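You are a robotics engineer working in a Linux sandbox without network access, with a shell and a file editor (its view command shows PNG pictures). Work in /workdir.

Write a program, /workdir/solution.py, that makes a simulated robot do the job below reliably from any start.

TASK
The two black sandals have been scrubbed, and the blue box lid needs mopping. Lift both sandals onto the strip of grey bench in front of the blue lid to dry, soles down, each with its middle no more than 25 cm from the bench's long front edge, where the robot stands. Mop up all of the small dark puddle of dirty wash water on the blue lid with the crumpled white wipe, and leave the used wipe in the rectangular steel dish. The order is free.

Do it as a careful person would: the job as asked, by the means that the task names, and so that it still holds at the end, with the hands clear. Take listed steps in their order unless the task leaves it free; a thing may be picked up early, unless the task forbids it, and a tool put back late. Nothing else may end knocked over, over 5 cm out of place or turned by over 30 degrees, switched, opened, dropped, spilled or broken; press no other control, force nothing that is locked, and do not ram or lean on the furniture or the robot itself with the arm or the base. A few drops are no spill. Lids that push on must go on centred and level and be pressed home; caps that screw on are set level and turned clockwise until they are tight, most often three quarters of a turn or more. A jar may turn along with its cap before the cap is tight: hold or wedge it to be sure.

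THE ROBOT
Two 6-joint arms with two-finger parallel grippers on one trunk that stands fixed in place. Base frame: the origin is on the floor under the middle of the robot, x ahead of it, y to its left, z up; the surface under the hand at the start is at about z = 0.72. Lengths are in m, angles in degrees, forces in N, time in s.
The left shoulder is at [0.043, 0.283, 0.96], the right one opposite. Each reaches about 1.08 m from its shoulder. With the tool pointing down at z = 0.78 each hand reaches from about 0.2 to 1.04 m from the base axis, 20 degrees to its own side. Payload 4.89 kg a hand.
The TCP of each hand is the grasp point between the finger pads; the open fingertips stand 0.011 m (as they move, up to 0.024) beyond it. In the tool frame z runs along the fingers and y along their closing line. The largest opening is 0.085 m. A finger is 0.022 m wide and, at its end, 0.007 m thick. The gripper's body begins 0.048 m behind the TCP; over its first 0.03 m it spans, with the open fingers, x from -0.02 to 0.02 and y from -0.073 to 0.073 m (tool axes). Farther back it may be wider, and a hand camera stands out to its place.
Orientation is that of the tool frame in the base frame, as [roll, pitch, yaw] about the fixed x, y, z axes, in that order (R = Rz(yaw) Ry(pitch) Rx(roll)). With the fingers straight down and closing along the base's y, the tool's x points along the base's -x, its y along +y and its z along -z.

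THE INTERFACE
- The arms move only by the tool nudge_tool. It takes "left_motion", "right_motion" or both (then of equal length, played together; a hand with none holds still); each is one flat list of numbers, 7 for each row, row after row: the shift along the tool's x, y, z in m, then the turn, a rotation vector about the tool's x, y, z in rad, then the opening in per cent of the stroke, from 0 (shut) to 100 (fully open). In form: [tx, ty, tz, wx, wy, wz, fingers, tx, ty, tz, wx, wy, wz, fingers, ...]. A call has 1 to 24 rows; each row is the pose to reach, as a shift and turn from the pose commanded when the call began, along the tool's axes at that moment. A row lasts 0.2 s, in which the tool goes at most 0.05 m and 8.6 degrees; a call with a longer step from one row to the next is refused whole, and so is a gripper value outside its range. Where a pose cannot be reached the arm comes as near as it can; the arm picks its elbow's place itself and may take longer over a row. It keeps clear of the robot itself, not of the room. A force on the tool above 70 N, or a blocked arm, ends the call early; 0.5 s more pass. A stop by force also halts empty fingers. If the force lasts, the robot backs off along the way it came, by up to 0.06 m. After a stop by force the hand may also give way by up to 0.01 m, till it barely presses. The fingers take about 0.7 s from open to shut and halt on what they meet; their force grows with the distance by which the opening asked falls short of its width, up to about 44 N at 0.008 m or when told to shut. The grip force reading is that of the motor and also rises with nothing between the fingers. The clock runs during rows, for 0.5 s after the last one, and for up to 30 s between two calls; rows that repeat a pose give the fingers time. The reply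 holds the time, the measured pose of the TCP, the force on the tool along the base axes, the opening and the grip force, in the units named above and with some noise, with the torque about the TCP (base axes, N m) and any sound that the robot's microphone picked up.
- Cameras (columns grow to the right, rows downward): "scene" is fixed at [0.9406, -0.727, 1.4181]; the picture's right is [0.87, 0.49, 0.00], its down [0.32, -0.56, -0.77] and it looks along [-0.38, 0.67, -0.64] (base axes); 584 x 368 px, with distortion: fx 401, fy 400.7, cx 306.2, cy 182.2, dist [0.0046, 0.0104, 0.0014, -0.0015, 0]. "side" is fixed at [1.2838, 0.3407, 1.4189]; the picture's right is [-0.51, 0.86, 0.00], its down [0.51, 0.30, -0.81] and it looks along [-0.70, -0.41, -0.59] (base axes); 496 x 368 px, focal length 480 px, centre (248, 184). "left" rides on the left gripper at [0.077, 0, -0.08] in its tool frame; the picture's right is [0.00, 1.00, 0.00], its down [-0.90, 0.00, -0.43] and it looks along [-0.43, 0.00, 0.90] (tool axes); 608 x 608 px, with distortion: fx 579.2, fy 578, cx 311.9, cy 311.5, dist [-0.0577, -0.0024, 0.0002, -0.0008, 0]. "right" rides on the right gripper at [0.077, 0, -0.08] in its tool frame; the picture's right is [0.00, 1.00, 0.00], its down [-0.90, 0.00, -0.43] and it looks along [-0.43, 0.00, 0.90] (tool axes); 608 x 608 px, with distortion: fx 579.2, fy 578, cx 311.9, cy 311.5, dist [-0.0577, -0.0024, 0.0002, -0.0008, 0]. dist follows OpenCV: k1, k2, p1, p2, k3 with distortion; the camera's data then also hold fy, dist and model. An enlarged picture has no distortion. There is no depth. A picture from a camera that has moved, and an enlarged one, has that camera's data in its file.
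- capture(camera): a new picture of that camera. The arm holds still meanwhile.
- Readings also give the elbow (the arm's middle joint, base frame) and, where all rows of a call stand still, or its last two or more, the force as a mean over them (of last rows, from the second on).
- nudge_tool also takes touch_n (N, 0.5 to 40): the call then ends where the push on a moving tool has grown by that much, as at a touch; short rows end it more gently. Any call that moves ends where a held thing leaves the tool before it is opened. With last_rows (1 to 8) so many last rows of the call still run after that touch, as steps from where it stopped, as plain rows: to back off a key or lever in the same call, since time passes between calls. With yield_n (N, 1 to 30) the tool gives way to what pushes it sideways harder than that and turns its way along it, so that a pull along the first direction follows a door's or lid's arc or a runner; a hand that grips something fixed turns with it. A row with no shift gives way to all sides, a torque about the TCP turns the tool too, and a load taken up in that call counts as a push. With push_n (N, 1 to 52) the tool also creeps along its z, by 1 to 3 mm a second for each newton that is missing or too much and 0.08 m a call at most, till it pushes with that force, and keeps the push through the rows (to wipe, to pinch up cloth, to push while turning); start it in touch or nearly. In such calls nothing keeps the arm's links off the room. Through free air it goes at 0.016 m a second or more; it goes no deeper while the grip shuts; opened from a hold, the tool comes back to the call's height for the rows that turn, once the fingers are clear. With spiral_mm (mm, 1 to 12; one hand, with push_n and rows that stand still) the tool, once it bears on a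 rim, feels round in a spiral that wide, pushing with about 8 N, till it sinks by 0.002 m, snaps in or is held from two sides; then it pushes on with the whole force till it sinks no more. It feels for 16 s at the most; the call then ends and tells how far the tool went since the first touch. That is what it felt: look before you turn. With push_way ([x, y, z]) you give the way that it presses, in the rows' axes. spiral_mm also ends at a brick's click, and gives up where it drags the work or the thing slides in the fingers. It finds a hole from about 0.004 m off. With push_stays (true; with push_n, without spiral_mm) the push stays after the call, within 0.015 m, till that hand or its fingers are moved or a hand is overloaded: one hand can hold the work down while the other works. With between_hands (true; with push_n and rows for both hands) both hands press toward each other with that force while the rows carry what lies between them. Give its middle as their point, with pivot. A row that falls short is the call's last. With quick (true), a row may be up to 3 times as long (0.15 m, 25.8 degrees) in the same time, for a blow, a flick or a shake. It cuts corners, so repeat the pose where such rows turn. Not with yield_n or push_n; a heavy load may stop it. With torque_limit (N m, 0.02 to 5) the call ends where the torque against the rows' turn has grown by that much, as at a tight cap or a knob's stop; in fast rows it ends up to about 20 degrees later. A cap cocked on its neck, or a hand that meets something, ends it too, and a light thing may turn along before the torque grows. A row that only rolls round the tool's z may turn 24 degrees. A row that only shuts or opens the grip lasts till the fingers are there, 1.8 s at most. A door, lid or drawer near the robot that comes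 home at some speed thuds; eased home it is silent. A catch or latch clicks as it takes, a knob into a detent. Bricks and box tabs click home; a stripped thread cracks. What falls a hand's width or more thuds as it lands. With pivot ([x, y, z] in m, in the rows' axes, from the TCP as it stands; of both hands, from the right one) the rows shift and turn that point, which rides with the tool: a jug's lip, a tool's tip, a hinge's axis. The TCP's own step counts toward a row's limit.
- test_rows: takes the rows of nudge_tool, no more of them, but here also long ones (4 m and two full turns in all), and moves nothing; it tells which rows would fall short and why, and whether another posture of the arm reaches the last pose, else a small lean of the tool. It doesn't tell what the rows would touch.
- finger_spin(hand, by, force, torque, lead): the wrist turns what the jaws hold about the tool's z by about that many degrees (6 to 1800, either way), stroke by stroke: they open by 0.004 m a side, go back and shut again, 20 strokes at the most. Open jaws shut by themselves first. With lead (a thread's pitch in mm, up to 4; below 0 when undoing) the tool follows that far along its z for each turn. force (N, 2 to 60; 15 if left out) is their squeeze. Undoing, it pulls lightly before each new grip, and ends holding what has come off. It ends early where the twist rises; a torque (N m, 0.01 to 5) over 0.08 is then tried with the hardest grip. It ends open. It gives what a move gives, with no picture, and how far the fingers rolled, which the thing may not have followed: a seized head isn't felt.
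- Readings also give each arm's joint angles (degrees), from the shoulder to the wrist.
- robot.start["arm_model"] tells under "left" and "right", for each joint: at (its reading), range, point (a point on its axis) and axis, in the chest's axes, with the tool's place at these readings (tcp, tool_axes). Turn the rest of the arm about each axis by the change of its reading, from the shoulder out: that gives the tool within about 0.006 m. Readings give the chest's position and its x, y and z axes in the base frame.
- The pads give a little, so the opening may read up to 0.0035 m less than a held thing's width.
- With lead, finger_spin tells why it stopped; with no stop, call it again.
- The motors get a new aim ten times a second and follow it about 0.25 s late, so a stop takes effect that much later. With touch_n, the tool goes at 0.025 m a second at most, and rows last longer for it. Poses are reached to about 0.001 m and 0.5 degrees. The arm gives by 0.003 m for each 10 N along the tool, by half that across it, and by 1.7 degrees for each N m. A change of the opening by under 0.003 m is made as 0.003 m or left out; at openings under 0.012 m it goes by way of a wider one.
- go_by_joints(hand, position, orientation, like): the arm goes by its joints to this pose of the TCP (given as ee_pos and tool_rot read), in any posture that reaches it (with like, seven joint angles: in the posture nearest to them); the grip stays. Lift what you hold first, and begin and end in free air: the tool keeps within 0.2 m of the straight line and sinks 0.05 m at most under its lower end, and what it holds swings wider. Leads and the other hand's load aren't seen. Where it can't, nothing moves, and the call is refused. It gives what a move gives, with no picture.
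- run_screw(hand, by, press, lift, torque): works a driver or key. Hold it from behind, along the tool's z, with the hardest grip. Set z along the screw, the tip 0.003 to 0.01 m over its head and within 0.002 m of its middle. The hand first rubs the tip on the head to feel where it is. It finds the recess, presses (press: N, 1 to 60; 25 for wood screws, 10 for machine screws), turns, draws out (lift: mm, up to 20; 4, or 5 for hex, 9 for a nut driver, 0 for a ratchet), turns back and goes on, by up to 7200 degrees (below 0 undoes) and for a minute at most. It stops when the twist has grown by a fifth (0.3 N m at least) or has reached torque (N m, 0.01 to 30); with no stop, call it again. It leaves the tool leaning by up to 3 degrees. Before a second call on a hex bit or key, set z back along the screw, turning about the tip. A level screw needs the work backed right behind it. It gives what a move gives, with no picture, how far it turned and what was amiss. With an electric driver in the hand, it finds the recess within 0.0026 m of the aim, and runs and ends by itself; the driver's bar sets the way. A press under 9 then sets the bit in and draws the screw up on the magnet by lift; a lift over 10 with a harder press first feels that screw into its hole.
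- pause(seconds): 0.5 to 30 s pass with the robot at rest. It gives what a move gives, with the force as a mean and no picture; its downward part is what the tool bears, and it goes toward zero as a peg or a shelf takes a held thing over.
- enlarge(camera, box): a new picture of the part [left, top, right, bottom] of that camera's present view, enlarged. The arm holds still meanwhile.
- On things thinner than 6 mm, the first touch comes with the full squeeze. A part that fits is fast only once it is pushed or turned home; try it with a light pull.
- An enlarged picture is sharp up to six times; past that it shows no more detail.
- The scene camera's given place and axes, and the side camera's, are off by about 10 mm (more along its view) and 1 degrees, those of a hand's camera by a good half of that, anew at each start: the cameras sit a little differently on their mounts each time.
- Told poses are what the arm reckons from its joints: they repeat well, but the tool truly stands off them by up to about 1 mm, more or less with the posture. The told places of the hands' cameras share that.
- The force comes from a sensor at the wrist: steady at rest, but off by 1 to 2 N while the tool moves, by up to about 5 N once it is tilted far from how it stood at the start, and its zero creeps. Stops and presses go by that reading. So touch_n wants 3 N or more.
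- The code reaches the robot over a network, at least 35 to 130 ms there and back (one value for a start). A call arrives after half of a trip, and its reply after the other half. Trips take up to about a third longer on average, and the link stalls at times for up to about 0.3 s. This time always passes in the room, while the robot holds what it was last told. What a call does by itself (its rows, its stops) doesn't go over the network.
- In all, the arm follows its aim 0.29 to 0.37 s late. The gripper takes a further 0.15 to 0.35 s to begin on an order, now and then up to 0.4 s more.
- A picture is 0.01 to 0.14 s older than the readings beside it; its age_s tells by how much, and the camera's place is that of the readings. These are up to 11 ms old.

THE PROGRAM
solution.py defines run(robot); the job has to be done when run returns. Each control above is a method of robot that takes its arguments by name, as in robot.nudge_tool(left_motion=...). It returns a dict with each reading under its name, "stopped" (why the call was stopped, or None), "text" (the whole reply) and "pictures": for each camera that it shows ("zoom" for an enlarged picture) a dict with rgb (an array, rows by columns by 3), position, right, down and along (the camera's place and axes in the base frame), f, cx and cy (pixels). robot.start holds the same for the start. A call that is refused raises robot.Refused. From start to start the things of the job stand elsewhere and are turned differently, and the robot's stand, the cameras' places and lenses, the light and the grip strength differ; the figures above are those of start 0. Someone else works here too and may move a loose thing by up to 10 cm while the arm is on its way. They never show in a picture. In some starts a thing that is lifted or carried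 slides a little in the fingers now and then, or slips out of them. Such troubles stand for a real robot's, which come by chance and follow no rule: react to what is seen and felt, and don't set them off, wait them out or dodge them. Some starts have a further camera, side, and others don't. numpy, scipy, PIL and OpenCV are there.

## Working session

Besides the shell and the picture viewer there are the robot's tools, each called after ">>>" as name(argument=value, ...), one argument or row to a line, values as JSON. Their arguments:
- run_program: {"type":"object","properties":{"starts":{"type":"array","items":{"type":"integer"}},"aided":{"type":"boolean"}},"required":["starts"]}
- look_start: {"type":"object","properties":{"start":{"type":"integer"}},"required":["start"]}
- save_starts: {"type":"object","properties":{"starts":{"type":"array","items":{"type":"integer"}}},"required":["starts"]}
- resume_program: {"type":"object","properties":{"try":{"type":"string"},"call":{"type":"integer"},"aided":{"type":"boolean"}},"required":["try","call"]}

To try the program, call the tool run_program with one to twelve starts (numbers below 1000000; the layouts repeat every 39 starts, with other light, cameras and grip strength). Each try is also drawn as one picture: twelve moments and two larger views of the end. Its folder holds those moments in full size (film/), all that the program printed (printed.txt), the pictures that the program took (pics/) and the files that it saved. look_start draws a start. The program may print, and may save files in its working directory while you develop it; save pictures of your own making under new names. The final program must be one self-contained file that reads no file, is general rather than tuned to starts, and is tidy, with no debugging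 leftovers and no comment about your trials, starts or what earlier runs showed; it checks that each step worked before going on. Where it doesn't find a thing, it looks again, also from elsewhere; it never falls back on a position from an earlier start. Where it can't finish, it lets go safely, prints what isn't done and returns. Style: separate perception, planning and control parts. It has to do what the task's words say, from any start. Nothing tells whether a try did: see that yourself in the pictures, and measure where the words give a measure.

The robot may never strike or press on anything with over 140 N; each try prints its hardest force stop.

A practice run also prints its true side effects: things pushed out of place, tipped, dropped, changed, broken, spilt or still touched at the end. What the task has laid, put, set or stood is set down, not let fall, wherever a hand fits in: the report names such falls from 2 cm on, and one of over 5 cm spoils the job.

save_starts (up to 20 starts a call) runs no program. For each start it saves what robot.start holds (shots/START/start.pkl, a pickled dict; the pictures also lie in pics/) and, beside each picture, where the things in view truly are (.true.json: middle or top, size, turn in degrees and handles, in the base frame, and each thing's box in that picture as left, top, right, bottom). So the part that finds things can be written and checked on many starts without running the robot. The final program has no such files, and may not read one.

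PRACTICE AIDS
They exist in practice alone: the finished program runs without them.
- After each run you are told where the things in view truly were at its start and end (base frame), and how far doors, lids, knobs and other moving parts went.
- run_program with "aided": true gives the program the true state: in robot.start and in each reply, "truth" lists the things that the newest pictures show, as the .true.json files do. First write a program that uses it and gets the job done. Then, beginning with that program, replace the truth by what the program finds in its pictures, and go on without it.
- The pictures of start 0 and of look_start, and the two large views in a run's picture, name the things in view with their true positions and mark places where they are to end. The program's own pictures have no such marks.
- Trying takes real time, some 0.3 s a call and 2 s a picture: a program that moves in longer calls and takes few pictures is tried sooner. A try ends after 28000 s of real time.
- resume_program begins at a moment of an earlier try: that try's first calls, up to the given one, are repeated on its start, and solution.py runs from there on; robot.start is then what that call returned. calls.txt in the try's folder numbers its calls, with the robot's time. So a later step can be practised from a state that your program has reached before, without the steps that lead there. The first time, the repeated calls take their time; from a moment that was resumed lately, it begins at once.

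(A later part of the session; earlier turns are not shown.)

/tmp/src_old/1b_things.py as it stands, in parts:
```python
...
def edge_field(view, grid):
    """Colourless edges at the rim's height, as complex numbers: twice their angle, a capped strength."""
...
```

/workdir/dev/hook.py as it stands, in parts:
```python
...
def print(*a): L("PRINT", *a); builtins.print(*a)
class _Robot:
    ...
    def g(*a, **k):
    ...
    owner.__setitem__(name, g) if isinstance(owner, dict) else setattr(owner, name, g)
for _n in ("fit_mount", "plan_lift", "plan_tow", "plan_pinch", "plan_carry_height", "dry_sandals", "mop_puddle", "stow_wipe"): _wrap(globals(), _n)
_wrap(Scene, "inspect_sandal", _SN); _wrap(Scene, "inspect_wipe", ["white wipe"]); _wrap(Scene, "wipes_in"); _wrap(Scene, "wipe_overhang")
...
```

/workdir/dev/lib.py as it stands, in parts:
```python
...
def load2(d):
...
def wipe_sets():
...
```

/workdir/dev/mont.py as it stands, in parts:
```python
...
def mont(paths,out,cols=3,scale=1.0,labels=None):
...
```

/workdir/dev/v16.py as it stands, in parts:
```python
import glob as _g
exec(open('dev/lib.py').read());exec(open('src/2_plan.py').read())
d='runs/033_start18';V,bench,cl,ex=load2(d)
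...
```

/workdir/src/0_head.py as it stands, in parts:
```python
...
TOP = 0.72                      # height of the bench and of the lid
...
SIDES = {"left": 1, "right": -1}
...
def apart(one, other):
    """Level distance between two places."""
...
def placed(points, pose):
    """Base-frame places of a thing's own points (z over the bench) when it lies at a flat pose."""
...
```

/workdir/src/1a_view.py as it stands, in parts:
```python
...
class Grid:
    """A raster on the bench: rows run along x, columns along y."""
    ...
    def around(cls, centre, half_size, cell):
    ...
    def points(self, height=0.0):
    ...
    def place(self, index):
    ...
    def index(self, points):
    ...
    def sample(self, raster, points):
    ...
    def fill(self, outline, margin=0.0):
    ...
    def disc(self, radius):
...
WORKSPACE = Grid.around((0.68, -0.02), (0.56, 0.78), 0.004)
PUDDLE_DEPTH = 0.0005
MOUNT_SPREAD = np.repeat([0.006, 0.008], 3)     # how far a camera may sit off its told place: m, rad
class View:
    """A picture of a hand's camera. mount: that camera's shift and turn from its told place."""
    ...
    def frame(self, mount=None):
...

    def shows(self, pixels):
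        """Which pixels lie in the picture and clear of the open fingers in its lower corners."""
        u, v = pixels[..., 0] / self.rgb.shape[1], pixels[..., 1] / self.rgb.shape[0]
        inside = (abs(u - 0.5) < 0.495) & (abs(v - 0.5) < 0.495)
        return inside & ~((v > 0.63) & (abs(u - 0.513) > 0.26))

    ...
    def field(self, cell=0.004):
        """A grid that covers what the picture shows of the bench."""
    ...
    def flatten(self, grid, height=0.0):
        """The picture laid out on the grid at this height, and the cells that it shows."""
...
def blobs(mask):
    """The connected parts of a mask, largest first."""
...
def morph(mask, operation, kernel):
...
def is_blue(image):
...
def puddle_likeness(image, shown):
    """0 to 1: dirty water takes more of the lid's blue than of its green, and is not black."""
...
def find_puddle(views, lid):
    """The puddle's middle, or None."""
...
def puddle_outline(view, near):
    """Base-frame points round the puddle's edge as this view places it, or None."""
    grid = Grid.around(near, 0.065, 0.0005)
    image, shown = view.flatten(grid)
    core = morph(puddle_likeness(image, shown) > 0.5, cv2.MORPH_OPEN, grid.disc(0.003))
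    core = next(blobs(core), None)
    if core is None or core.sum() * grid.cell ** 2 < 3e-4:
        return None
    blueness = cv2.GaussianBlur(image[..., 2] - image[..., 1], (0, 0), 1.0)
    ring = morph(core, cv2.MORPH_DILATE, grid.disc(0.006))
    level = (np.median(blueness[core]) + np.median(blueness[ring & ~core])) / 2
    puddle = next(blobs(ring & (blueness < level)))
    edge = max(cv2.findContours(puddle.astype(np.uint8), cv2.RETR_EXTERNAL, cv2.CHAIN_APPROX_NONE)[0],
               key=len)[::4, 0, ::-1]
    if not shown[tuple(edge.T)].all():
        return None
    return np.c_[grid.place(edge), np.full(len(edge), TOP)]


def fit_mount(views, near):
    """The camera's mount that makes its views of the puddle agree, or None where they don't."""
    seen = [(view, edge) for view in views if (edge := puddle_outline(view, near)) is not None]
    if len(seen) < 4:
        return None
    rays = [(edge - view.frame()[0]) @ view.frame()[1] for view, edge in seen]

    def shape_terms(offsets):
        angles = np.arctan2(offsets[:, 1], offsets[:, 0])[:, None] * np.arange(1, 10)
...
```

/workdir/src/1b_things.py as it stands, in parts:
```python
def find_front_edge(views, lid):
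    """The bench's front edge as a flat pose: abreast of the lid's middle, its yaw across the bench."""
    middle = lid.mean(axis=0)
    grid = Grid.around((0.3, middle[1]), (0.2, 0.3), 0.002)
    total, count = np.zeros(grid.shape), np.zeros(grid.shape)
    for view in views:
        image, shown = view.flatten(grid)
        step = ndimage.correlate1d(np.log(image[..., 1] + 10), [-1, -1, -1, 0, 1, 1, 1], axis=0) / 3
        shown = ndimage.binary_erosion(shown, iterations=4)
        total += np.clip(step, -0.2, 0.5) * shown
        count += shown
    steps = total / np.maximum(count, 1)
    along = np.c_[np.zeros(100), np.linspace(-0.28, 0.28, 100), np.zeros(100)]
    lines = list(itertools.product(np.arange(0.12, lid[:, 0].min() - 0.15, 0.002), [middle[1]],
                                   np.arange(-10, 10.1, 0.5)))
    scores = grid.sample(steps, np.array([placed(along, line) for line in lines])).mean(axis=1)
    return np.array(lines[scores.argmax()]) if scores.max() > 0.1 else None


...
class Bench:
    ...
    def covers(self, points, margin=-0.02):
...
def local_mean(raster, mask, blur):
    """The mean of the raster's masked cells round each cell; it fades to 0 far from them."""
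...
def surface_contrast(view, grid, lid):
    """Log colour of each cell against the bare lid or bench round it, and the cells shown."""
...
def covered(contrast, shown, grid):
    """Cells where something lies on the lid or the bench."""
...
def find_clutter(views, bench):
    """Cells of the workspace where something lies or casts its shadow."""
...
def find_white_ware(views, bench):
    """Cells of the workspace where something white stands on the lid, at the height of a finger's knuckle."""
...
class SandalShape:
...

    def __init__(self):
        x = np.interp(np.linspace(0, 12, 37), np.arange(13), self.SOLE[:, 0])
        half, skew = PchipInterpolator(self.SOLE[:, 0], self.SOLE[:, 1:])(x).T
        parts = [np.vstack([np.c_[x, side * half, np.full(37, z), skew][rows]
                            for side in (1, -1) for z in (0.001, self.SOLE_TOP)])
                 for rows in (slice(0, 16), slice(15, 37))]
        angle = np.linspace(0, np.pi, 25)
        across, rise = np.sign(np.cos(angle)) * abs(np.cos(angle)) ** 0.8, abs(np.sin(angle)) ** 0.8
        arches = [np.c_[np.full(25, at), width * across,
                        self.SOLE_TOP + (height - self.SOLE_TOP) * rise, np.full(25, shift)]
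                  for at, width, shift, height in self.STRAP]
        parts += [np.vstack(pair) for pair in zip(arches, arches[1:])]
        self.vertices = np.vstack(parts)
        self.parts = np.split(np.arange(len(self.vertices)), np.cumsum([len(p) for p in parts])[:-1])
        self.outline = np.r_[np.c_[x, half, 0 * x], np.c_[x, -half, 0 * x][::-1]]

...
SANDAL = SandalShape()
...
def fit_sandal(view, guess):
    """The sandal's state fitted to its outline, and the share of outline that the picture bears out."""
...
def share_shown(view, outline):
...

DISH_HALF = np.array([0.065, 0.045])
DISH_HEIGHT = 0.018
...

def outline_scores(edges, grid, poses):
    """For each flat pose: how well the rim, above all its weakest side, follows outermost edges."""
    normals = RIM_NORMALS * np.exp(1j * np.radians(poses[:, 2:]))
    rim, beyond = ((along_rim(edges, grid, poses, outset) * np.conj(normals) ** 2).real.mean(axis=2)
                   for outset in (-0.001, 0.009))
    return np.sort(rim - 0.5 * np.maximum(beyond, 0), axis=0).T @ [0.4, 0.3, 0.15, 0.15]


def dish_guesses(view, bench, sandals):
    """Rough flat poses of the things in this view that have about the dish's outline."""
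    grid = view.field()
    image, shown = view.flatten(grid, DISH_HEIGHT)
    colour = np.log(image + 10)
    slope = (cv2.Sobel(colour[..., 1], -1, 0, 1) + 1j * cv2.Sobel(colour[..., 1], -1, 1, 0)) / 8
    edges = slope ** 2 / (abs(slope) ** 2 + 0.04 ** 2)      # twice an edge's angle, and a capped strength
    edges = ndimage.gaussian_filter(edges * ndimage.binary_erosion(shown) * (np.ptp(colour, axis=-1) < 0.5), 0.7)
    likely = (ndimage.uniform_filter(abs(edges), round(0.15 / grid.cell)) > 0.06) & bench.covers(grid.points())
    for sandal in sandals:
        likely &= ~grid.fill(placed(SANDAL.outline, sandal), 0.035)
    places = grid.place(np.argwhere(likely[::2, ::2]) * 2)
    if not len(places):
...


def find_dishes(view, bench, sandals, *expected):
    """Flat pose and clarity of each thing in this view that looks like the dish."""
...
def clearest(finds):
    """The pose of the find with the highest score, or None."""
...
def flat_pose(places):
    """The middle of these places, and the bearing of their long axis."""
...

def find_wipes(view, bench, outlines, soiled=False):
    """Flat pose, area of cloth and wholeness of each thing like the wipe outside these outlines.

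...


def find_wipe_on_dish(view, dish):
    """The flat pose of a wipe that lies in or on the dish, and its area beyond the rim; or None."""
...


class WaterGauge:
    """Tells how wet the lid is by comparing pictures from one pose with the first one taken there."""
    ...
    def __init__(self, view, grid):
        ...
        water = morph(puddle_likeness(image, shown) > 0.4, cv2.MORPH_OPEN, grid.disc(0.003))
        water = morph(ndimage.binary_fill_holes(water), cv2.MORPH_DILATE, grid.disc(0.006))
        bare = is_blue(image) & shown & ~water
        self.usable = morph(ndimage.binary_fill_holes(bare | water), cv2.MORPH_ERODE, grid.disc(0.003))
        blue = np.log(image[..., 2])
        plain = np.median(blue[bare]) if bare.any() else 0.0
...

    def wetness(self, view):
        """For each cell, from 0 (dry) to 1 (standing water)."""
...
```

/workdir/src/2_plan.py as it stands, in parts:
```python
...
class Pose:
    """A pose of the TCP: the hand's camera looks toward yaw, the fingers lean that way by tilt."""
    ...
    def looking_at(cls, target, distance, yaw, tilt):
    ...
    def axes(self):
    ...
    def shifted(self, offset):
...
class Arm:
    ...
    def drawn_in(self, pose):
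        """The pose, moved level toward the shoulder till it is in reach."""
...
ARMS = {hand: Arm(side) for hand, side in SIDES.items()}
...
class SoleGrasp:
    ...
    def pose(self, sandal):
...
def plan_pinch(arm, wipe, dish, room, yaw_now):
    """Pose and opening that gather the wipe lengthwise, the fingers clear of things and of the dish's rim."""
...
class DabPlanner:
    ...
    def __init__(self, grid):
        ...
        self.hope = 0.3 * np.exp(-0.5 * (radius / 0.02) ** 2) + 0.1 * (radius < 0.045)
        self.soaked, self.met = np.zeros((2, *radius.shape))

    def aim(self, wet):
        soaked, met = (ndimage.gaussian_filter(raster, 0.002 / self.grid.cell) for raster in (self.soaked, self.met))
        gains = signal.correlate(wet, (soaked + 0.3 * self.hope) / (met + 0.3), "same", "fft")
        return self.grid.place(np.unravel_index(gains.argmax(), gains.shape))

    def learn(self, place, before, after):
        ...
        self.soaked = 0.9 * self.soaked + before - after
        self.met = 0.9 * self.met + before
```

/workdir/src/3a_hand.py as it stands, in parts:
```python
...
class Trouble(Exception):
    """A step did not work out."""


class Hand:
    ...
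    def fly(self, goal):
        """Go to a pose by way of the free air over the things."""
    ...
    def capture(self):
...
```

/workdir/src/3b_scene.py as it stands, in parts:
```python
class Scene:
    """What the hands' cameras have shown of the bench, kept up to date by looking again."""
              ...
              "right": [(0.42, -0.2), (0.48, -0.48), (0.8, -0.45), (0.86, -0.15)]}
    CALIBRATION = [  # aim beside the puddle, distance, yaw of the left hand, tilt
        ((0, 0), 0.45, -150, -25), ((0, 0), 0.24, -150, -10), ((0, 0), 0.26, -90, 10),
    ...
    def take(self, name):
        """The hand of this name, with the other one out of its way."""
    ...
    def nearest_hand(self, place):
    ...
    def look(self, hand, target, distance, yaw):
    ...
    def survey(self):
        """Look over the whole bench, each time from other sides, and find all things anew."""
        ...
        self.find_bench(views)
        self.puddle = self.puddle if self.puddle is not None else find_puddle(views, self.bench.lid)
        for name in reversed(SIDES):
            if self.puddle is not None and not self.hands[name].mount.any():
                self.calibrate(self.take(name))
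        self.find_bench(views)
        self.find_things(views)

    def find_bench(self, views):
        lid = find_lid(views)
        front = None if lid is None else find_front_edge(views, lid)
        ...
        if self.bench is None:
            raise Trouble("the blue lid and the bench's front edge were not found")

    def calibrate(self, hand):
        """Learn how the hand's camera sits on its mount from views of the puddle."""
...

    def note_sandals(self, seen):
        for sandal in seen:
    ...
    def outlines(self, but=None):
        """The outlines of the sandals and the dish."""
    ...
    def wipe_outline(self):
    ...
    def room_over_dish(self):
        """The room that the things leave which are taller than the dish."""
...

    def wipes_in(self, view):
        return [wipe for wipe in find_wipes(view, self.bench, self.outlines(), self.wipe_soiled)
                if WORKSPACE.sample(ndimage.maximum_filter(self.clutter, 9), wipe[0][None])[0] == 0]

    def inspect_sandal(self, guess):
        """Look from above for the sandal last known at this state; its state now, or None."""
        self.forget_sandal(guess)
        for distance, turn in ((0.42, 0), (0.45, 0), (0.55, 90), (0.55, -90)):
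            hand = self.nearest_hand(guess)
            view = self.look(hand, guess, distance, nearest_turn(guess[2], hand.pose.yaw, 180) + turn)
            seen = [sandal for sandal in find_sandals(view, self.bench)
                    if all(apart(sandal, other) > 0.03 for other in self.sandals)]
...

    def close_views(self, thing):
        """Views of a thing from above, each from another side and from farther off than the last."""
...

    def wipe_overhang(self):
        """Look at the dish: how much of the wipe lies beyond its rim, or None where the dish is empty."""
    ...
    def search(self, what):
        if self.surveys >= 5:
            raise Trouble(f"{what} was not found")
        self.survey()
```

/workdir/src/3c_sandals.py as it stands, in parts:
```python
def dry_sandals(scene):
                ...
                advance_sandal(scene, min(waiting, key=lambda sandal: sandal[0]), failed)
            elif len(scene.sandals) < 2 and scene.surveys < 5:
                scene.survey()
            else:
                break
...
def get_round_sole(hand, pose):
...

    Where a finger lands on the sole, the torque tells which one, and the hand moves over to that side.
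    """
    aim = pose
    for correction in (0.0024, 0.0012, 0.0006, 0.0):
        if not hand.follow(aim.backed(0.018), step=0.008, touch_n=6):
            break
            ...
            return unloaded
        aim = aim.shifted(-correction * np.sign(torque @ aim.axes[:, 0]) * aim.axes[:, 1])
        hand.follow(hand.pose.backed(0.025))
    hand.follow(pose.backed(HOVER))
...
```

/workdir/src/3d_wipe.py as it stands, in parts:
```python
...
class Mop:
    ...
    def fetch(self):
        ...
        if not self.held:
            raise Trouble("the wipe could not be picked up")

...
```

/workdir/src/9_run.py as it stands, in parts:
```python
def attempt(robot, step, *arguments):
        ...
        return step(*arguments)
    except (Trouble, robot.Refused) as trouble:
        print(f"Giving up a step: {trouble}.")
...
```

```bash
cd /workdir; cp -r src src_034; python3 - <<'E'
import re
def sub(path, old, new):
    s=open(path).read(); assert s.count(old)==1,(path,old,s.count(old)); open(path,'w').write(s.replace(old,new))

# --- calibration
sub('src/1a_view.py','''    def shows(self, pixels):''','''    def corrected(self, points, mount):
        """Where points that this view has placed lie, at their own heights, if the mount is this one."""
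        (origin, axes), (true_origin, true_axes) = self.frame(), self.frame(mount)
        rays = (points - origin) @ axes @ true_axes.T
        return (true_origin + rays * (points[:, 2:] - true_origin[2]) / rays[:, 2:])[:, :2]

    def shows(self, pixels):''')
sub('src/1a_view.py','''    image, shown = view.flatten(grid)
    core = morph(''','''    image, shown = view.flatten(grid, PUDDLE_DEPTH)
    core = morph(''')
sub('src/1a_view.py','np.full(len(edge), TOP)]','np.full(len(edge), TOP + PUDDLE_DEPTH)]')
s=open('src/1a_view.py').read()
s=s[:s.index('def fit_mount(')]+'''def agreeing_mount(seen):
    """The mount with which views place the same marks most alike, and their widest scatter then.

    seen: pairs of a view and the marks as it has placed them.
    """
    def scatter(mount):
        places = np.array([view.corrected(marks, mount) for view, marks in seen])
        return (places - places.mean(axis=0)).ravel()

    mount = least_squares(lambda mount: np.r_[scatter(mount) / 0.001, mount / MOUNT_SPREAD],
                          np.zeros(6), x_scale=0.01).x
    return mount, abs(scatter(mount)).max()


def fit_mount_on_puddle(views, near):
    """The camera's mount that makes its views of the puddle agree, or None where they don't."""
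    seen = [(view, edge) for view in views if (edge := puddle_outline(view, near)) is not None]
    if len(seen) < 4:
        return None

    def edge_points(mount):
        return np.vstack([view.corrected(edge, mount) for view, edge in seen])

    def shape_terms(offsets):
        angles = np.arctan2(offsets[:, 1], offsets[:, 0])[:, None] * np.arange(1, 10)
        return np.c_[np.ones(len(angles)), np.cos(angles), np.sin(angles)]

    rough, _ = agreeing_mount([(view, edge.mean(axis=0, keepdims=True)) for view, edge in seen])
    middle = edge_points(rough).mean(axis=0)

    def misfit(values):
        offsets = edge_points(values[:6]) - middle
        radial = np.hypot(*offsets.T) - shape_terms(offsets) @ values[6:]
        return np.r_[radial / 0.0004, values[:6] / MOUNT_SPREAD]

    fit = least_squares(misfit, np.r_[rough, 0.02, np.zeros(18)], x_scale=0.01, loss="cauchy")
    return fit.x[:6] if np.median(abs(fit.fun)) < 2 else None
'''
open('src/1a_view.py','w').write(s)
sub('src/1b_things.py','''DISH_HALF = np.array''','''def fit_mount_on_sandal(views, bench, near):
    """The camera's mount that makes its views of a sandal agree, or None where they don't."""
    seen = []
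    for view in views:
        sandal = min(find_sandals(view, bench), key=lambda sandal: apart(sandal, near), default=None)
        if sandal is not None and share_shown(view, placed(SANDAL.outline, sandal)) > 0.8:
            seen.append((view, placed([[-0.08, 0, 0.02], [0.06, 0, 0.035]], sandal)))
    if len(seen) < 4:
        return None
    mount, scatter = agreeing_mount(seen)
    return mount if scatter < 0.004 else None


DISH_HALF = np.array''')

# --- wipes
s=open('src/1b_things.py').read()
a,b=s.index('def find_wipes('),s.index('def find_wipe_on_dish(')
s=s[:a]+'''def clear_of(grid, bench, outlines):
    """The cells over the bench that lie outside these outlines."""
    return bench.covers(grid.points(), 0.01) & ~np.any([grid.fill(outline, 0.012) for outline in outlines], axis=0)


def wipe_find(grid, thing, area, shown):
    """A thing's flat pose, its area of cloth, and whether the view shows all of it."""
    whole = shown[morph(thing, cv2.MORPH_DILATE, grid.disc(0.008))].all()
    return flat_pose(grid.place(np.argwhere(thing))), area, whole


def find_clean_wipes(view, bench, outlines):
    """The colourless things outside these outlines that are paler than what they lie on."""
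    grid = view.field()
    contrast, shown = surface_contrast(view, grid, bench.lid)
    image, _ = view.flatten(grid)
    usable = shown & clear_of(grid, bench, outlines)
    cloth = usable & (contrast[..., 0] > 0.17) & (np.ptp(np.log(image + 10), axis=-1) < 0.4)
    things = morph(covered(contrast, usable, grid) | cloth, cv2.MORPH_OPEN, grid.disc(0.008))
    return [wipe_find(grid, thing, area, shown) for thing in itertools.islice(blobs(things), 6)
            if (area := (thing & cloth).sum() * grid.cell ** 2) > 0.002 and thing.sum() * grid.cell ** 2 < 0.035]


def find_crumpled_wipes(view, bench, outlines):
    """The colourless things outside these outlines with creases in all directions; the lid's ribs run in one."""
    grid = view.field(0.001)
    image, shown = view.flatten(grid, DISH_HEIGHT)
    colour = np.log(image + 10)
    cloth = shown & clear_of(grid, bench, outlines) & (np.ptp(colour, axis=-1) < 0.35)
    cloth &= image[..., 1] > 0.5 * np.median(image[shown][:, 1])
    edges = edge_field(cv2.GaussianBlur(colour[..., 1], (0, 0), 0.7), 0.03) * ndimage.binary_erosion(cloth)
    strength, *direction = (cv2.GaussianBlur(part, (0, 0), 0.012 / grid.cell)
                            for part in (abs(edges), edges.real, edges.imag))
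    things = ndimage.binary_fill_holes(strength - np.hypot(*direction) > 0.2)
    return [wipe_find(grid, thing, area, shown) for thing in itertools.islice(blobs(things), 3)
            if (area := thing.sum() * grid.cell ** 2) > 0.0025]


'''+s[b:]
open('src/1b_things.py','w').write(s)
sub('src/1b_things.py','''    slope = (cv2.Sobel(colour[..., 1], -1, 0, 1) + 1j * cv2.Sobel(colour[..., 1], -1, 1, 0)) / 8
    edges = slope ** 2 / (abs(slope) ** 2 + 0.04 ** 2)      # twice an edge's angle, and a capped strength
    edges = ndimage.gaussian_filter(edges * ndimage.binary_erosion(shown) * (np.ptp(colour, axis=-1) < 0.5), 0.7)
''','''    edges = edge_field(colour[..., 1], 0.04) * ndimage.binary_erosion(shown) * (np.ptp(colour, axis=-1) < 0.5)
    edges = ndimage.gaussian_filter(edges, 0.7)
''')
sub('src/1b_things.py','''def outline_scores(''','''def edge_field(light, faint):
    """For each cell a complex number: twice the angle of the edge there, and its strength from 0 to 1."""
    slope = (cv2.Sobel(light, -1, 0, 1) + 1j * cv2.Sobel(light, -1, 1, 0)) / 8
    return slope ** 2 / (abs(slope) ** 2 + faint ** 2)


def outline_scores(''')

# --- gauge
sub('src/1b_things.py','''        water = morph(ndimage.binary_fill_holes(water), cv2.MORPH_DILATE, grid.disc(0.006))
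        bare = is_blue(image) & shown & ~water
        self.usable = morph(ndimage.binary_fill_holes(bare | water), cv2.MORPH_ERODE, grid.disc(0.003))
''','''        lid = ndimage.binary_fill_holes(morph(is_blue(image) & shown | water, cv2.MORPH_CLOSE, grid.disc(0.002)))
        self.usable = morph(lid, cv2.MORPH_ERODE, grid.disc(0.003))
        water = morph(ndimage.binary_fill_holes(water), cv2.MORPH_DILATE, grid.disc(0.006)) & self.usable
        bare = is_blue(image) & shown & ~water
''')

# --- planner
sub('src/2_plan.py','''        self.soaked, self.met = np.zeros((2, *radius.shape))

    def aim(self, wet):
''','''        self.soaked, self.met = np.zeros((2, *radius.shape))
        self.dabbed = np.zeros(grid.shape)

    def aim(self, wet):
        """Where to rest the wipe next; water that has had fewer dabs comes first."""
''')
sub('src/2_plan.py','signal.correlate(wet, (soaked','signal.correlate(wet / (1 + self.dabbed / 4), (soaked')
sub('src/2_plan.py','''        self.met = 0.9 * self.met + before''','''        self.met = 0.9 * self.met + before
        self.dabbed += np.linalg.norm(self.grid.points()[..., :2] - place, axis=-1) < 0.045''')

# --- control
sub('src/3a_hand.py','''    """A step did not work out."""
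''','''    """A move did not work out; the step may be tried again."""


class Failure(Exception):
    """A step cannot be finished."""
''')
s=open('src/3b_scene.py').read()
a,b=s.index('    CALIBRATION = ['),s.index('    def __init__')
s=s[:a]+'''    PUDDLE_VIEWS = [  # aim beside the puddle, distance, yaw of the left hand, tilt
        ((0, 0), 0.45, -150, -25), ((0, 0), 0.24, -150, -10), ((0, 0), 0.26, -90, 10),
        ((0.04, 0.04), 0.26, -30, -20), ((-0.03, -0.03), 0.28, 30, 5), ((0, 0), 0.4, 30, -5)]
    SANDAL_VIEWS = [(0.55, -170), (0.42, -120), (0.55, -60), (0.42, 0), (0.55, 60), (0.42, 110)]    # distance, yaw
    CLOSE_VIEWS = [(0.36, 0), (0.45, 90), (0.55, -90), (0.45, 0)]                                   # distance, turn
    MOST_SURVEYS = 5

'''+s[b:]
a,b=s.index('        self.puddle = self.puddle if'),s.index('    def find_bench(')
s=s[:a]+'''        self.puddle = self.puddle if self.puddle is not None else find_puddle(views, self.bench.lid)
        for name in reversed(SIDES):
            if not self.hands[name].mount.any():
                fits = self.mount_fits(self.take(name), views)
                self.hands[name].mount[:] = next((mount for mount in fits if mount is not None), 0)
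        self.find_bench(views)
        self.find_things(views)

'''+s[b:]
s=s.replace('raise Trouble("the blue lid and','raise Failure("the blue lid and')
a,b=s.index('    def calibrate('),s.index('    def note_sandals(')
s=s[:a]+'''    def mount_fits(self, hand, survey):
        """Tries at how the hand's camera sits on its mount: from views of the puddle, then of each sandal."""
        side = hand.arm.side
        if self.puddle is not None:
            views = []
            for aside, distance, yaw, tilt in self.PUDDLE_VIEWS:
                hand.fly(hand.arm.drawn_in(Pose.looking_at(self.puddle + aside, distance, side * yaw, tilt)))
                views.append(hand.capture())
            yield fit_mount_on_puddle(views, self.puddle)
        self.find_sandals(survey)
        for sandal in sorted(self.sandals, key=lambda sandal: apart(sandal, hand.arm.shoulder)):
            views = [self.look(hand, sandal, distance, side * yaw) for distance, yaw in self.SANDAL_VIEWS]
            yield fit_mount_on_sandal(views, self.bench, sandal)

    def find_sandals(self, views):
        self.sandals = []
        for view in views:
            self.note_sandals(find_sandals(view, self.bench))

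    def find_things(self, views):
        self.find_sandals(views)
        self.dish = clearest(dish for view in views for dish in find_dishes(view, self.bench, self.sandals))
        if self.wipe_soiled:        # the clutter stays as first seen, lest the wipe be taken for a part of it
            self.wipe = clearest(wipe for view in views for wipe in self.wipes_in(view))
            return
        elsewhere = self.outlines() + [self.bench.lid]
        self.wipe = clearest(wipe for view in views for wipe in find_clean_wipes(view, self.bench, elsewhere))
        self.clutter, self.white_ware = find_clutter(views, self.bench), find_white_ware(views, self.bench)
        for outline in self.outlines() + self.wipe_outline():
            self.clutter &= ~WORKSPACE.fill(outline, 0.03)

'''+s[b:]
a,b=s.index('    def wipes_in('),s.index('    def inspect_sandal(')
s=s[:a]+'''    def wipes_in(self, view):
        """What this view shows that is like the wipe and not a part of the clutter."""
        near_clutter = ndimage.maximum_filter(self.clutter, 9)
        for find in (find_crumpled_wipes,) if self.wipe_soiled else (find_clean_wipes, find_crumpled_wipes):
            wipes = [wipe for wipe in find(view, self.bench, self.outlines())
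                     if not WORKSPACE.sample(near_clutter, wipe[0][None])[0]]
            if wipes:
                return wipes
        return []

'''+s[b:]
a,b=s.index('    def close_views('),s.index('    def wipe_overhang(')
s=s[:a]+'''    def close_view(self, thing, distance, turn):
        hand = self.nearest_hand(thing)
        return self.look(hand, thing, distance, hand.pose.yaw + turn)

    def inspect_dish(self):
        """Find the dish in a close view; that view."""
        while True:
            for distance, turn in () if self.dish is None else self.CLOSE_VIEWS:
                view = self.close_view(self.dish, distance, turn)
                dish = clearest(find_dishes(view, self.bench, self.sandals, self.dish))
                if dish is not None:
                    self.dish = dish
                    return view
            self.search("the dish")

    def inspect_wipe(self):
        """Find the wipe in a close view; its flat pose."""
        while True:
            if self.wipe_soiled and self.wipe_overhang() is not None:
                return self.wipe
            for distance, turn in () if self.wipe is None else self.CLOSE_VIEWS:
                wipes = self.wipes_in(self.close_view(self.wipe, distance, turn))
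                if wipes:
                    self.wipe, _, whole = max(wipes, key=lambda wipe: wipe[1])
                    if whole:
                        return self.wipe
            self.search("the wipe")

'''+s[b:]
s=s.replace('''        if self.surveys >= 5:
            raise Trouble(f"{what} was not found")''','''        if self.surveys >= self.MOST_SURVEYS:
            raise Failure(f"{what} was not found")''')
open('src/3b_scene.py','w').write(s)
sub('src/3c_sandals.py','''            elif len(scene.sandals) < 2 and scene.surveys < 5:
                scene.survey()
''','''            elif len(scene.sandals) < 2:
                scene.search("a sandal")
''')
sub('src/3c_sandals.py','''    aim = pose
    for correction in (0.0024, 0.0012, 0.0006, 0.0):
''','''    aim, shift = pose, 0.0
    for _ in range(7):
''')
sub('src/3c_sandals.py','''        aim = aim.shifted(-correction * np.sign(torque @ aim.axes[:, 0]) * aim.axes[:, 1])
''','''        way = -np.sign(torque @ aim.axes[:, 0])
        shift = -shift / 2 if way * shift < 0 else shift or 0.0024 * way
        aim = aim.shifted(shift * aim.axes[:, 1])
''')
sub('src/3c_sandals.py','''the torque tells which one, and the hand moves over to that side.''','''the torque tells which one, and the hand moves over to that side:
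    by half as much each time that the side changes.''')
sub('src/3d_wipe.py','raise Trouble("the wipe could not be picked up")','raise Failure("the wipe could not be picked up")')
sub('src/9_run.py','except (Trouble, robot.Refused)','except (Trouble, Failure, robot.Refused)')
sub('dev/hook.py','("fit_mount", ','("fit_mount_on_puddle", "fit_mount_on_sandal", ')
E
dev/build.sh; python3 -c "import solution"; sed -n '/^class WaterGauge/,/def wetness/p' src/1b_things.py
```

```text
1628 solution.py
class WaterGauge:
    """Tells how wet the lid is by comparing pictures from one pose with the first one taken there."""
    FAINTEST, DEEPEST = 0.045, 0.55     # loss of log blue under a film and under standing water

    def __init__(self, view, grid):
        self.grid = grid
        image, shown = view.flatten(grid)
        water = morph(puddle_likeness(image, shown) > 0.4, cv2.MORPH_OPEN, grid.disc(0.003))
        lid = ndimage.binary_fill_holes(morph(is_blue(image) & shown | water, cv2.MORPH_CLOSE, grid.disc(0.002)))
        self.usable = morph(lid, cv2.MORPH_ERODE, grid.disc(0.003))
        water = morph(ndimage.binary_fill_holes(water), cv2.MORPH_DILATE, grid.disc(0.006)) & self.usable
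        bare = is_blue(image) & shown & ~water
        blue = np.log(image[..., 2])
        plain = np.median(blue[bare]) if bare.any() else 0.0
        dry = np.where(water, plain + local_mean(blue - plain, bare, 0.014 / grid.cell), blue)
        self.dry = cv2.erode(cv2.GaussianBlur(dry, (0, 0), 0.8), grid.disc(0.001))     # edges may shift a little
        self.clarity = (bare | water).mean()

    def wetness(self, view):
```

```bash
cd /workdir; cat > dev/w6.py <<'E'
exec(open('dev/lib.py').read())
for d in sys.argv[1:]:
    V,bench,cl,ex=load2(d);puddle=ex[0][2];g=Grid.around(puddle,(.085,.1),.001)
    for hand in('right','left'):
        vs=[v for tag,h,v,T in V if tag.startswith(('calibrate','mount_fits')) and h==hand][:6]
        old=vs[0].mount.copy();m=fit_mount_on_puddle([View(v.picture,np.zeros(6)) for v in vs],puddle)
        print(d[-7:],hand,None if m is None else 'dmount %.4f'%abs(m-old).max(),end='; ')
    G=[(v,WaterGauge(v,g)) for tag,h,v,T in V if tag.startswith('__init__')]
    out=[]
    for v in [v for tag,h,v,T in V if tag.startswith('wetness')]:
        ga=min(G,key=lambda x:np.linalg.norm(x[0].picture['position']-v.picture['position']))[1]
        w=ga.wetness(v);out.append('%.0f'%w.sum())
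    print([round(float(x[1].clarity),2) for x in G],*out)
    del V,G
E
python3 dev/w6.py runs/034_start{17,18,3,9,10,14,21,23,25} runs/033_start*
```

```text
start17 right dmount 0.0005; start17 left None; [0.87, 0.89, 0.88] 2884 1353 1049 740 447 318 124 57 51 26 19 15 15 15 16 17 18 19 17 17 17 18 18 18 17 16 16 19 15 16 17 17 17 18 18 17 17 18 17 17 18
start18 right dmount 0.0012; start18 left dmount 0.0009; [0.93, 0.93, 0.9] 1822 1381 1020 731 465 308 290 208 133 44 13 3 2
_start3 right dmount 0.0002; _start3 left dmount 0.0002; [0.96, 0.96, 0.93] 1821 1332 992 712 377 197 145 48 17 6 6 3 0 1
_start9 right dmount 0.0010; _start9 left dmount 0.0006; [0.95, 0.95, 0.93] 1808 1304 1042 906 880 738 647 397 203 95 30 4 1 1
start10 right dmount 0.0006; start10 left dmount 0.0002; [0.94, 0.95, 0.88] 1807 1326 1105 987 903 757 413 186 69 58 16 7 1 1
start14 right dmount 0.0006; start14 left dmount 0.0005; [0.94, 0.93, 0.91] 1828 1240 918 768 378 360 217 124 79 19 2 1
start21 right dmount 0.0009; start21 left dmount 0.0006; [0.95, 0.95, 0.94] 1852 1359 1117 1076 511 376 176 80 36 15 5 4 1 2
start23 right dmount 0.0030; start23 left dmount 0.0001; [0.97, 0.96, 0.92] 1809 1271 1172 687 622 292 174 121 37 21 7 11 3 2
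start25 right dmount 0.0008; start25 left dmount 0.0005; [0.93, 0.93, 0.9] 1820 1372 1135 903 761 549 332 95 42 5 1 1
_start0 right dmount 0.0003; _start0 left dmount 0.0003; [0.94, 0.93, 0.92] 1815 1494 1295 1030 991 780 693 584 601 420 121 34 1 3
_start1 right dmount 0.0004; _start1 left dmount 0.0002; [0.94, 0.93, 0.91] 1813 1373 1051 861 706 442 463 379 255 95 43 6 8
start11 right dmount 0.0015; start11 left dmount 0.0003; [0.93, 0.94, 0.91] 1820 1321 1109 858 804 712 743 663 352 227 184 97 14 7 7
start13 right dmount 0.0029; start13 left dmount 0.0004; [0.94, 0.93, 0.91] 1822 1264 990 720 610 291 198 180 64 47 21 11 10
start18 right dmount 0.0016; start18 left dmount 0.0004; [0.94, 0.93, 0.91] 1810 1455 953 835 618 404 235 110 61 9 8
start19 right dmount 0.0007; start19 left dmount 0.0008; [0.95, 0.95, 0.92] 1786 1374 943 833 660 712 432 151 38 15 8 11 0 0
_start2 right dmount 0.0006; _start2 left dmount 0.0012; [0.95, 0.95, 0.9] 1830 1468 1073 897 775 698 650 511 174 75 44 11 2 1
start20 right dmount 0.0005; start20 left dmount 0.0003; [0.93, 0.93, 0.9] 1825 1344 1077 737 460 277 117 52 26 34 13 10 7
start24 right dmount 0.0001; start24 left dmount 0.0004; [0.93, 0.93, 0.92] 1838 1366 991 839 722 407 203 52 14 7 4
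_start5 right dmount 0.0016; _start5 left dmount 0.0002; [0.93, 0.93, 0.89] 1816 1314 934 762 686 596 496 231 105 39 8 7
_start7 right dmount 0.0020; _start7 left dmount 0.0003; [0.95, 0.95, 0.93] 1822 1258 933 641 473 549 317 138 53 29 26 9 1 0
_start8 right dmount 0.0018; _start8 left dmount 0.0014; [0.95, 0.95, 0.93] 1833 1446 1126 892 736 550 491 499 224 108 56 31 11 2 1
```

```bash
cd /workdir; cat > dev/w7.py <<'E'
exec(open('dev/lib.py').read())
for f in ('src/2_plan.py','src/3a_hand.py','src/3b_scene.py'):exec(open(f).read())
class R: start={}
for s,gen,bench,puddle in wipe_sets():
    if s not in(4,6,15,21):continue
    sc=Scene(R);sc.bench=bench;rows=list(gen())
    sc.find_things([r[3] for r in rows[:8]]);sc.wipe_soiled=True
    out=[]
    for i,tag,h,v,T in rows[8:]:
        sc.sandals=[np.array([*T[n]['centre'][:2],T[n]['yaw'],0]) for n in T if 'sandal' in n]
        for p,a,w in sc.wipes_in(v):out.append('%d:%.0f%s/%.0f'%(i,a*1e4,'w' if w else '',1e3*apart(p,T['white wipe']['centre'])))
    print(s,*out)
    i,tag,h,v,T=[r for r in rows[8:] if sc.wipes_in(r[3])][0]
    w=sc.wipes_in(v)[0][0];print('  pinch',w,plan_pinch(ARMS['right'],w,sc.dish,sc.room_over_dish(),0))
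E
python3 dev/w7.py
```

```text
4 45:53w/3 46:51w/1 47:50w/1 51:51w/4 55:48w/1 63:48/1 67:48w/2 71:37/16 75:49w/3
  pinch [ 0.6878 -0.0462 87.7574] (Pose(position=array([ 0.6878, -0.0462,  0.788 ]), yaw=np.float64(177.75736787337473), tilt=0.0), 100)
6 44:68/10 45:78/5 52:57/22 53:63/9 64:81w/6 65:78w/3 69:48/18
  pinch [  0.7775  -0.2776 121.3798] (Pose(position=array([ 0.7775, -0.2776,  0.788 ]), yaw=np.float64(31.379773516754938), tilt=0.0), 100)
15 48:85w/9 49:87w/8 50:85w/8 51:84w/8 52:83w/8 58:90/11 59:28/32 70:91w/13 71:74/3 73:86w/7
  pinch [ 0.589  -0.5213 48.8547] (Pose(position=array([ 0.579 , -0.5113,  0.788 ]), yaw=np.float64(-56.14534888286187), tilt=0.0), 100)
21 42:56w/1 43:54w/0 44:53w/1 48:51/4 49:28/20 52:52w/4 54:58w/1 55:54w/1 56:53w/1 57:49w/6 59:55w/2 60:53w/1
  pinch [ 0.6873 -0.111  95.521 ] (Pose(position=array([ 0.6873, -0.111 ,  0.788 ]), yaw=np.float64(5.520956335070878), tilt=0.0), 100)
```

```bash
cd /workdir; cat > dev/w8.py <<'E'
exec(open('dev/lib.py').read())
d=sys.argv[1]
V,bench,cl,ex=load2(d);g=Grid.around(ex[0][2],(.085,.1),.001)
G=[(v,WaterGauge(v,g)) for tag,h,v,T in V if tag.startswith('__init__')]
W=[v for tag,h,v,T in V if tag.startswith('wetness')]
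v=W[30];v0,ga=min(G,key=lambda x:np.linalg.norm(x[0].picture['position']-v.picture['position']))
w=ga.wetness(v)
for b in itertools.islice(blobs(w>0),6):print((g.place(np.argwhere(b).mean(0))-ex[0][2])*1e3,b.sum(),w[b].sum())
st=lambda a:np.dstack([np.clip((a-np.median(a))*700+150,0,255)]*3).astype(np.uint8)
mont([st(np.log(v0.flatten(g)[0][...,2])),st(ga.dry),st(np.log(v.flatten(g)[0][...,2])),np.dstack([(w>0)*255,w*500,~ga.usable*120]).clip(0,255).astype(np.uint8)],'view/a.png',4,2)
E
python3 dev/w8.py runs/034_start17
cat > dev/w9.py <<'E'
exec(open('dev/lib.py').read())
for d in sys.argv[1:]:
    V,bench,cl,ex=load2(d);puddle=ex[0][2]
    for hand in('right','left'):
        vs=[v for tag,h,v,T in V if tag.startswith(('calibrate','mount_fits')) and h==hand][:6]
        old=vs[0].mount.copy();m=fit_mount_on_puddle([View(v.picture,np.zeros(6)) for v in vs],puddle)
        for tag,h,v,T in [x for x in V if x[1]==hand and 'inspect_sandal' in x[0]][:2]:
            for n in T:
                if 'sandal' in n:
                    tr=np.r_[T[n]['centre'][:2],T[n]['yaw']]
                    if share_shown(v,placed(SANDAL.outline,tr))>.95:
                        print(d[-2:],hand,*[((fit_sandal(View(v.picture,mm),tr)[0][:2]-tr[:2])*1e3).round(1) for mm in(old,m)],end=' | ')
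    print()
E
python3 dev/w9.py runs/034_start23 runs/033_start{13,7,8,18}
```

```text
[-56.5132 -28.8289] 76 7.5706077
[-3.7818 18.6545] 55 8.663949
[-50.2  -7.8] 5 0.43110162
[-4.3333 29.6667] 3 0.2591889
[-12.5  19. ] 2 0.16830896
[-52. -12.] 1 0.08241177
23 right [-1.  -0.6] [-0.8 -0.6] | 23 left [-0.6  0.3] [-0.7  0.3] | 23 left [-0.9 -0.4] [-1.  -0.5] | 
13 right [-0.1 -0.5] [-0.1 -0.5] | 13 right [ 0.5 -0.7] [ 0.5 -0.7] | 13 left [-0.1 -0.5] [-0.  -0.5] | 13 left [-1.1 -0.4] [-1.  -0.4] | 
t7 right [1.1 0.1] [1.1 0.1] | t7 left [ 0.  -1.1] [ 0.1 -1.1] | t7 left [ 0.7 -0.8] [ 0.7 -0.8] | 
t8 right [ 0.2 -0.5] [ 0.2 -0.5] | t8 left [-0.   0.7] [-0.   0.7] | t8 left [-0.4  0.7] [-0.4  0.6] | 
18 left [-0.6  1.2] [-0.5  1.2] | 18 left [-0.8  0.8] [-0.7  0.9] | 
```

View /workdir/view/a.png

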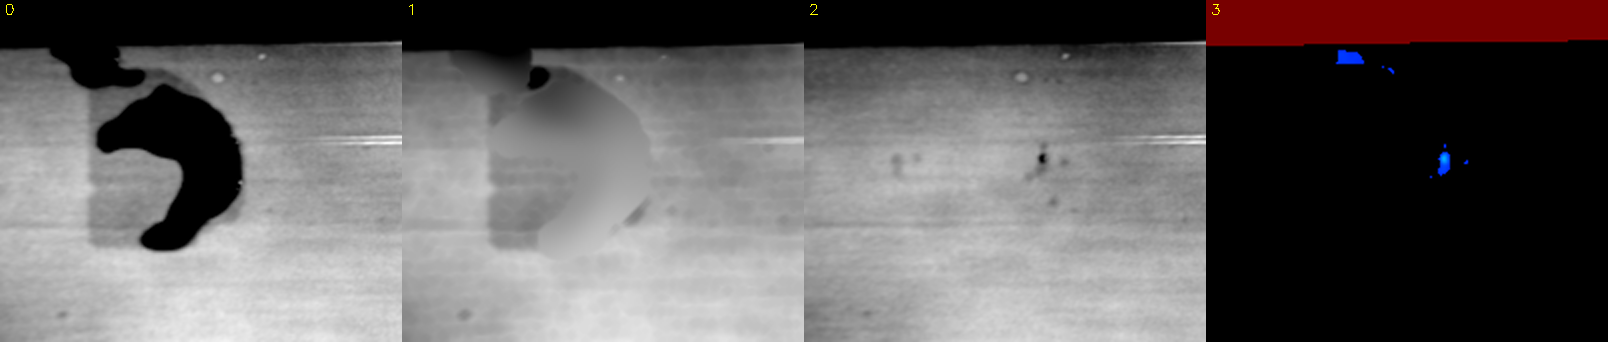

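```bash
cd /workdir; python3 - <<'E'
s=open('src/1b_things.py').read()
s=s[:s.index('class WaterGauge')]+'''class WaterGauge:
    """Tells how wet the lid is by comparing pictures from one pose with the first one taken there."""
    FAINTEST, DEEPEST = 0.045, 0.55     # loss of log blue under a film and under standing water

    def __init__(self, view, grid):
        self.grid = grid
        image, shown = view.flatten(grid)
        blue, lid = np.log(image[..., 2]), is_blue(image) & shown
        water = morph(puddle_likeness(image, shown) > 0.4, cv2.MORPH_OPEN, grid.disc(0.003))
        self.usable = morph(ndimage.binary_fill_holes(morph(lid | water, cv2.MORPH_CLOSE, grid.disc(0.002))),
                            cv2.MORPH_ERODE, grid.disc(0.003))
        film = morph(self.unshaded(-cv2.GaussianBlur(blue, (0, 0), 0.8)) > self.FAINTEST, cv2.MORPH_OPEN,
                     grid.disc(0.002))
        water = ndimage.binary_fill_holes(ndimage.binary_propagation(water, mask=film & self.usable))
        water = morph(water, cv2.MORPH_DILATE, grid.disc(0.005)) & self.usable
        bare = lid & ~water
        plain = np.median(blue[bare]) if bare.any() else 0.0
        dry = np.where(water, plain + local_mean(blue - plain, bare, 0.014 / grid.cell), blue)
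        self.dry = cv2.erode(cv2.GaussianBlur(dry, (0, 0), 0.8), grid.disc(0.001))     # edges may shift a little
        self.clarity = (bare | water).mean()

    def unshaded(self, loss):
        """A loss of light without its broad part, which comes of exposure and shadows."""
        loss = loss - (np.percentile(loss[self.usable], 35) if self.usable.any() else 0.0)
        shade = 0.0
        for limit in (0.15, 0.08, 0.04):
            shade = local_mean(loss, self.usable & (abs(loss - shade) < limit), 0.016 / self.grid.cell)
        return loss - shade

    def wetness(self, view):
        """For each cell, from 0 (dry) to 1 (standing water)."""
        loss = self.unshaded(self.dry - cv2.GaussianBlur(np.log(view.flatten(self.grid)[0][..., 2]), (0, 0), 0.8))
        return np.minimum(loss / self.DEEPEST, 1) * (loss > self.FAINTEST) * self.usable
'''
open('src/1b_things.py','w').write(s)
E
python3 dev/w8.py runs/034_start17; python3 dev/w6.py runs/034_start{17,18,3,9,10,14,21,23,25} runs/033_start* | sed 's/right.*; \[/[/'
```

```text
[-3.7925 18.6604] 53 8.263302
[-50.6667   0.6667] 15 1.2953143
[15.875 23.875] 8 0.7411349
[-51.7143  -6.8571] 7 0.6240611
[-43.3333   9.8333] 6 0.5244343
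[-4.3333 29.6667] 3 0.25654414
start17 [0.87, 0.89, 0.88] 2919 1357 1054 715 438 311 108 43 40 21 11 8 12 12 12 10 10 11 10 12 12 12 10 13 11 10 11 16 12 11 12 10 11 13 13 12 10 11 12 13 12
start18 [0.93, 0.93, 0.9] 1821 1379 1019 729 463 304 285 207 130 43 13 2 1
_start3 [0.96, 0.96, 0.93] 1821 1342 999 718 378 199 147 48 16 8 8 5 0 1
_start9 [0.95, 0.95, 0.93] 1807 1300 1039 904 881 740 648 398 203 96 31 5 1 1
start10 [0.94, 0.95, 0.88] 1807 1330 1105 989 907 756 413 186 69 58 16 7 1 1
start14 [0.94, 0.93, 0.91] 1827 1234 911 765 378 358 215 122 77 18 2 2
start21 [0.95, 0.95, 0.94] 1851 1359 1119 1077 512 377 176 80 37 15 6 4 1 2
start23 [0.97, 0.96, 0.92] 1809 1268 1167 686 619 292 175 121 36 21 7 11 3 2
start25 [0.93, 0.93, 0.9] 1820 1370 1133 901 757 547 330 94 42 5 1 1
_start0 [0.94, 0.93, 0.92] 1814 1491 1292 1029 989 778 692 583 600 419 120 33 1 3
_start1 [0.94, 0.93, 0.91] 1813 1370 1047 860 705 440 459 377 256 95 43 6 7
start11 [0.93, 0.94, 0.91] 1820 1326 1114 863 809 714 744 661 352 227 184 95 13 7 8
start13 [0.94, 0.93, 0.91] 1822 1260 990 715 609 291 198 180 63 47 21 11 10
start18 [0.94, 0.93, 0.91] 1810 1452 951 829 614 401 233 109 60 9 8
start19 [0.95, 0.95, 0.92] 1786 1369 941 834 658 710 432 151 38 15 9 12 0 0
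_start2 [0.95, 0.95, 0.9] 1830 1471 1074 897 775 700 649 511 174 75 44 11 2 1
start20 [0.93, 0.93, 0.9] 1824 1340 1075 734 460 277 118 52 26 34 13 9 7
start24 [0.93, 0.93, 0.92] 1838 1366 995 836 721 406 207 53 17 8 4
_start5 [0.93, 0.93, 0.89] 1815 1311 934 761 687 598 497 232 105 40 8 7
_start7 [0.95, 0.95, 0.93] 1822 1257 928 635 469 544 313 140 57 32 28 10 1 0
_start8 [0.95, 0.95, 0.93] 1833 1444 1125 889 736 550 491 497 222 107 55 30 10 2 1
```

View /workdir/view/a.png

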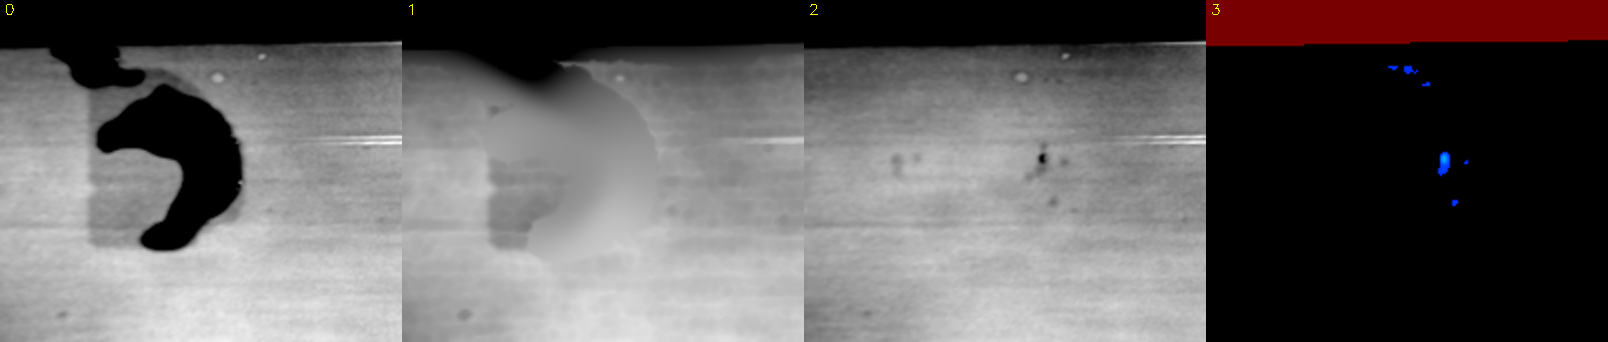

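```bash
cd /workdir; sed -i 's/        bare = lid \& ~water$/        bare = lid \& self.usable \& ~water/' src/1b_things.py; python3 dev/w8.py runs/034_start17; python3 dev/w6.py runs/034_start{17,18,3,9,10,14,21,23,25} runs/033_start{0,19,2,7,8} | sed 's/right.*; \[/[/' | awk '{print $1,$2,$3,$4,$5,"...",$(NF-3),$(NF-2),$(NF-1),$NF}'
```

```text
[-59.8144  41.75  ] 404 44.994804
[-60.3514 -32.3333] 111 11.479212
[-3.9038 18.6923] 52 8.112484
[-61.3  85. ] 10 0.8855343
[15.875 23.875] 8 0.7399651
[-59.75 -63.  ] 4 0.33226013
start17 [0.85, 0.87, 0.85] 3102 ... 65 65 64 67
start18 [0.92, 0.91, 0.88] 1821 ... 43 13 3 2
_start3 [0.94, 0.95, 0.9] 1821 ... 8 5 0 1
_start9 [0.93, 0.93, 0.91] 1807 ... 31 5 1 1
start10 [0.92, 0.93, 0.84] 1807 ... 16 7 1 1
start14 [0.91, 0.92, 0.89] 1827 ... 77 18 2 2
start21 [0.93, 0.93, 0.92] 1851 ... 6 4 1 2
start23 [0.95, 0.94, 0.89] 1809 ... 7 11 3 2
start25 [0.91, 0.91, 0.87] 1820 ... 42 5 1 1
_start0 [0.92, 0.91, 0.9] 1814 ... 120 33 1 3
start19 [0.93, 0.93, 0.89] 1786 ... 9 13 0 0
_start2 [0.93, 0.94, 0.86] 1830 ... 44 11 2 1
_start7 [0.92, 0.93, 0.9] 1822 ... 28 10 1 0
_start8 [0.93, 0.93, 0.9] 1833 ... 30 10 2 1
```

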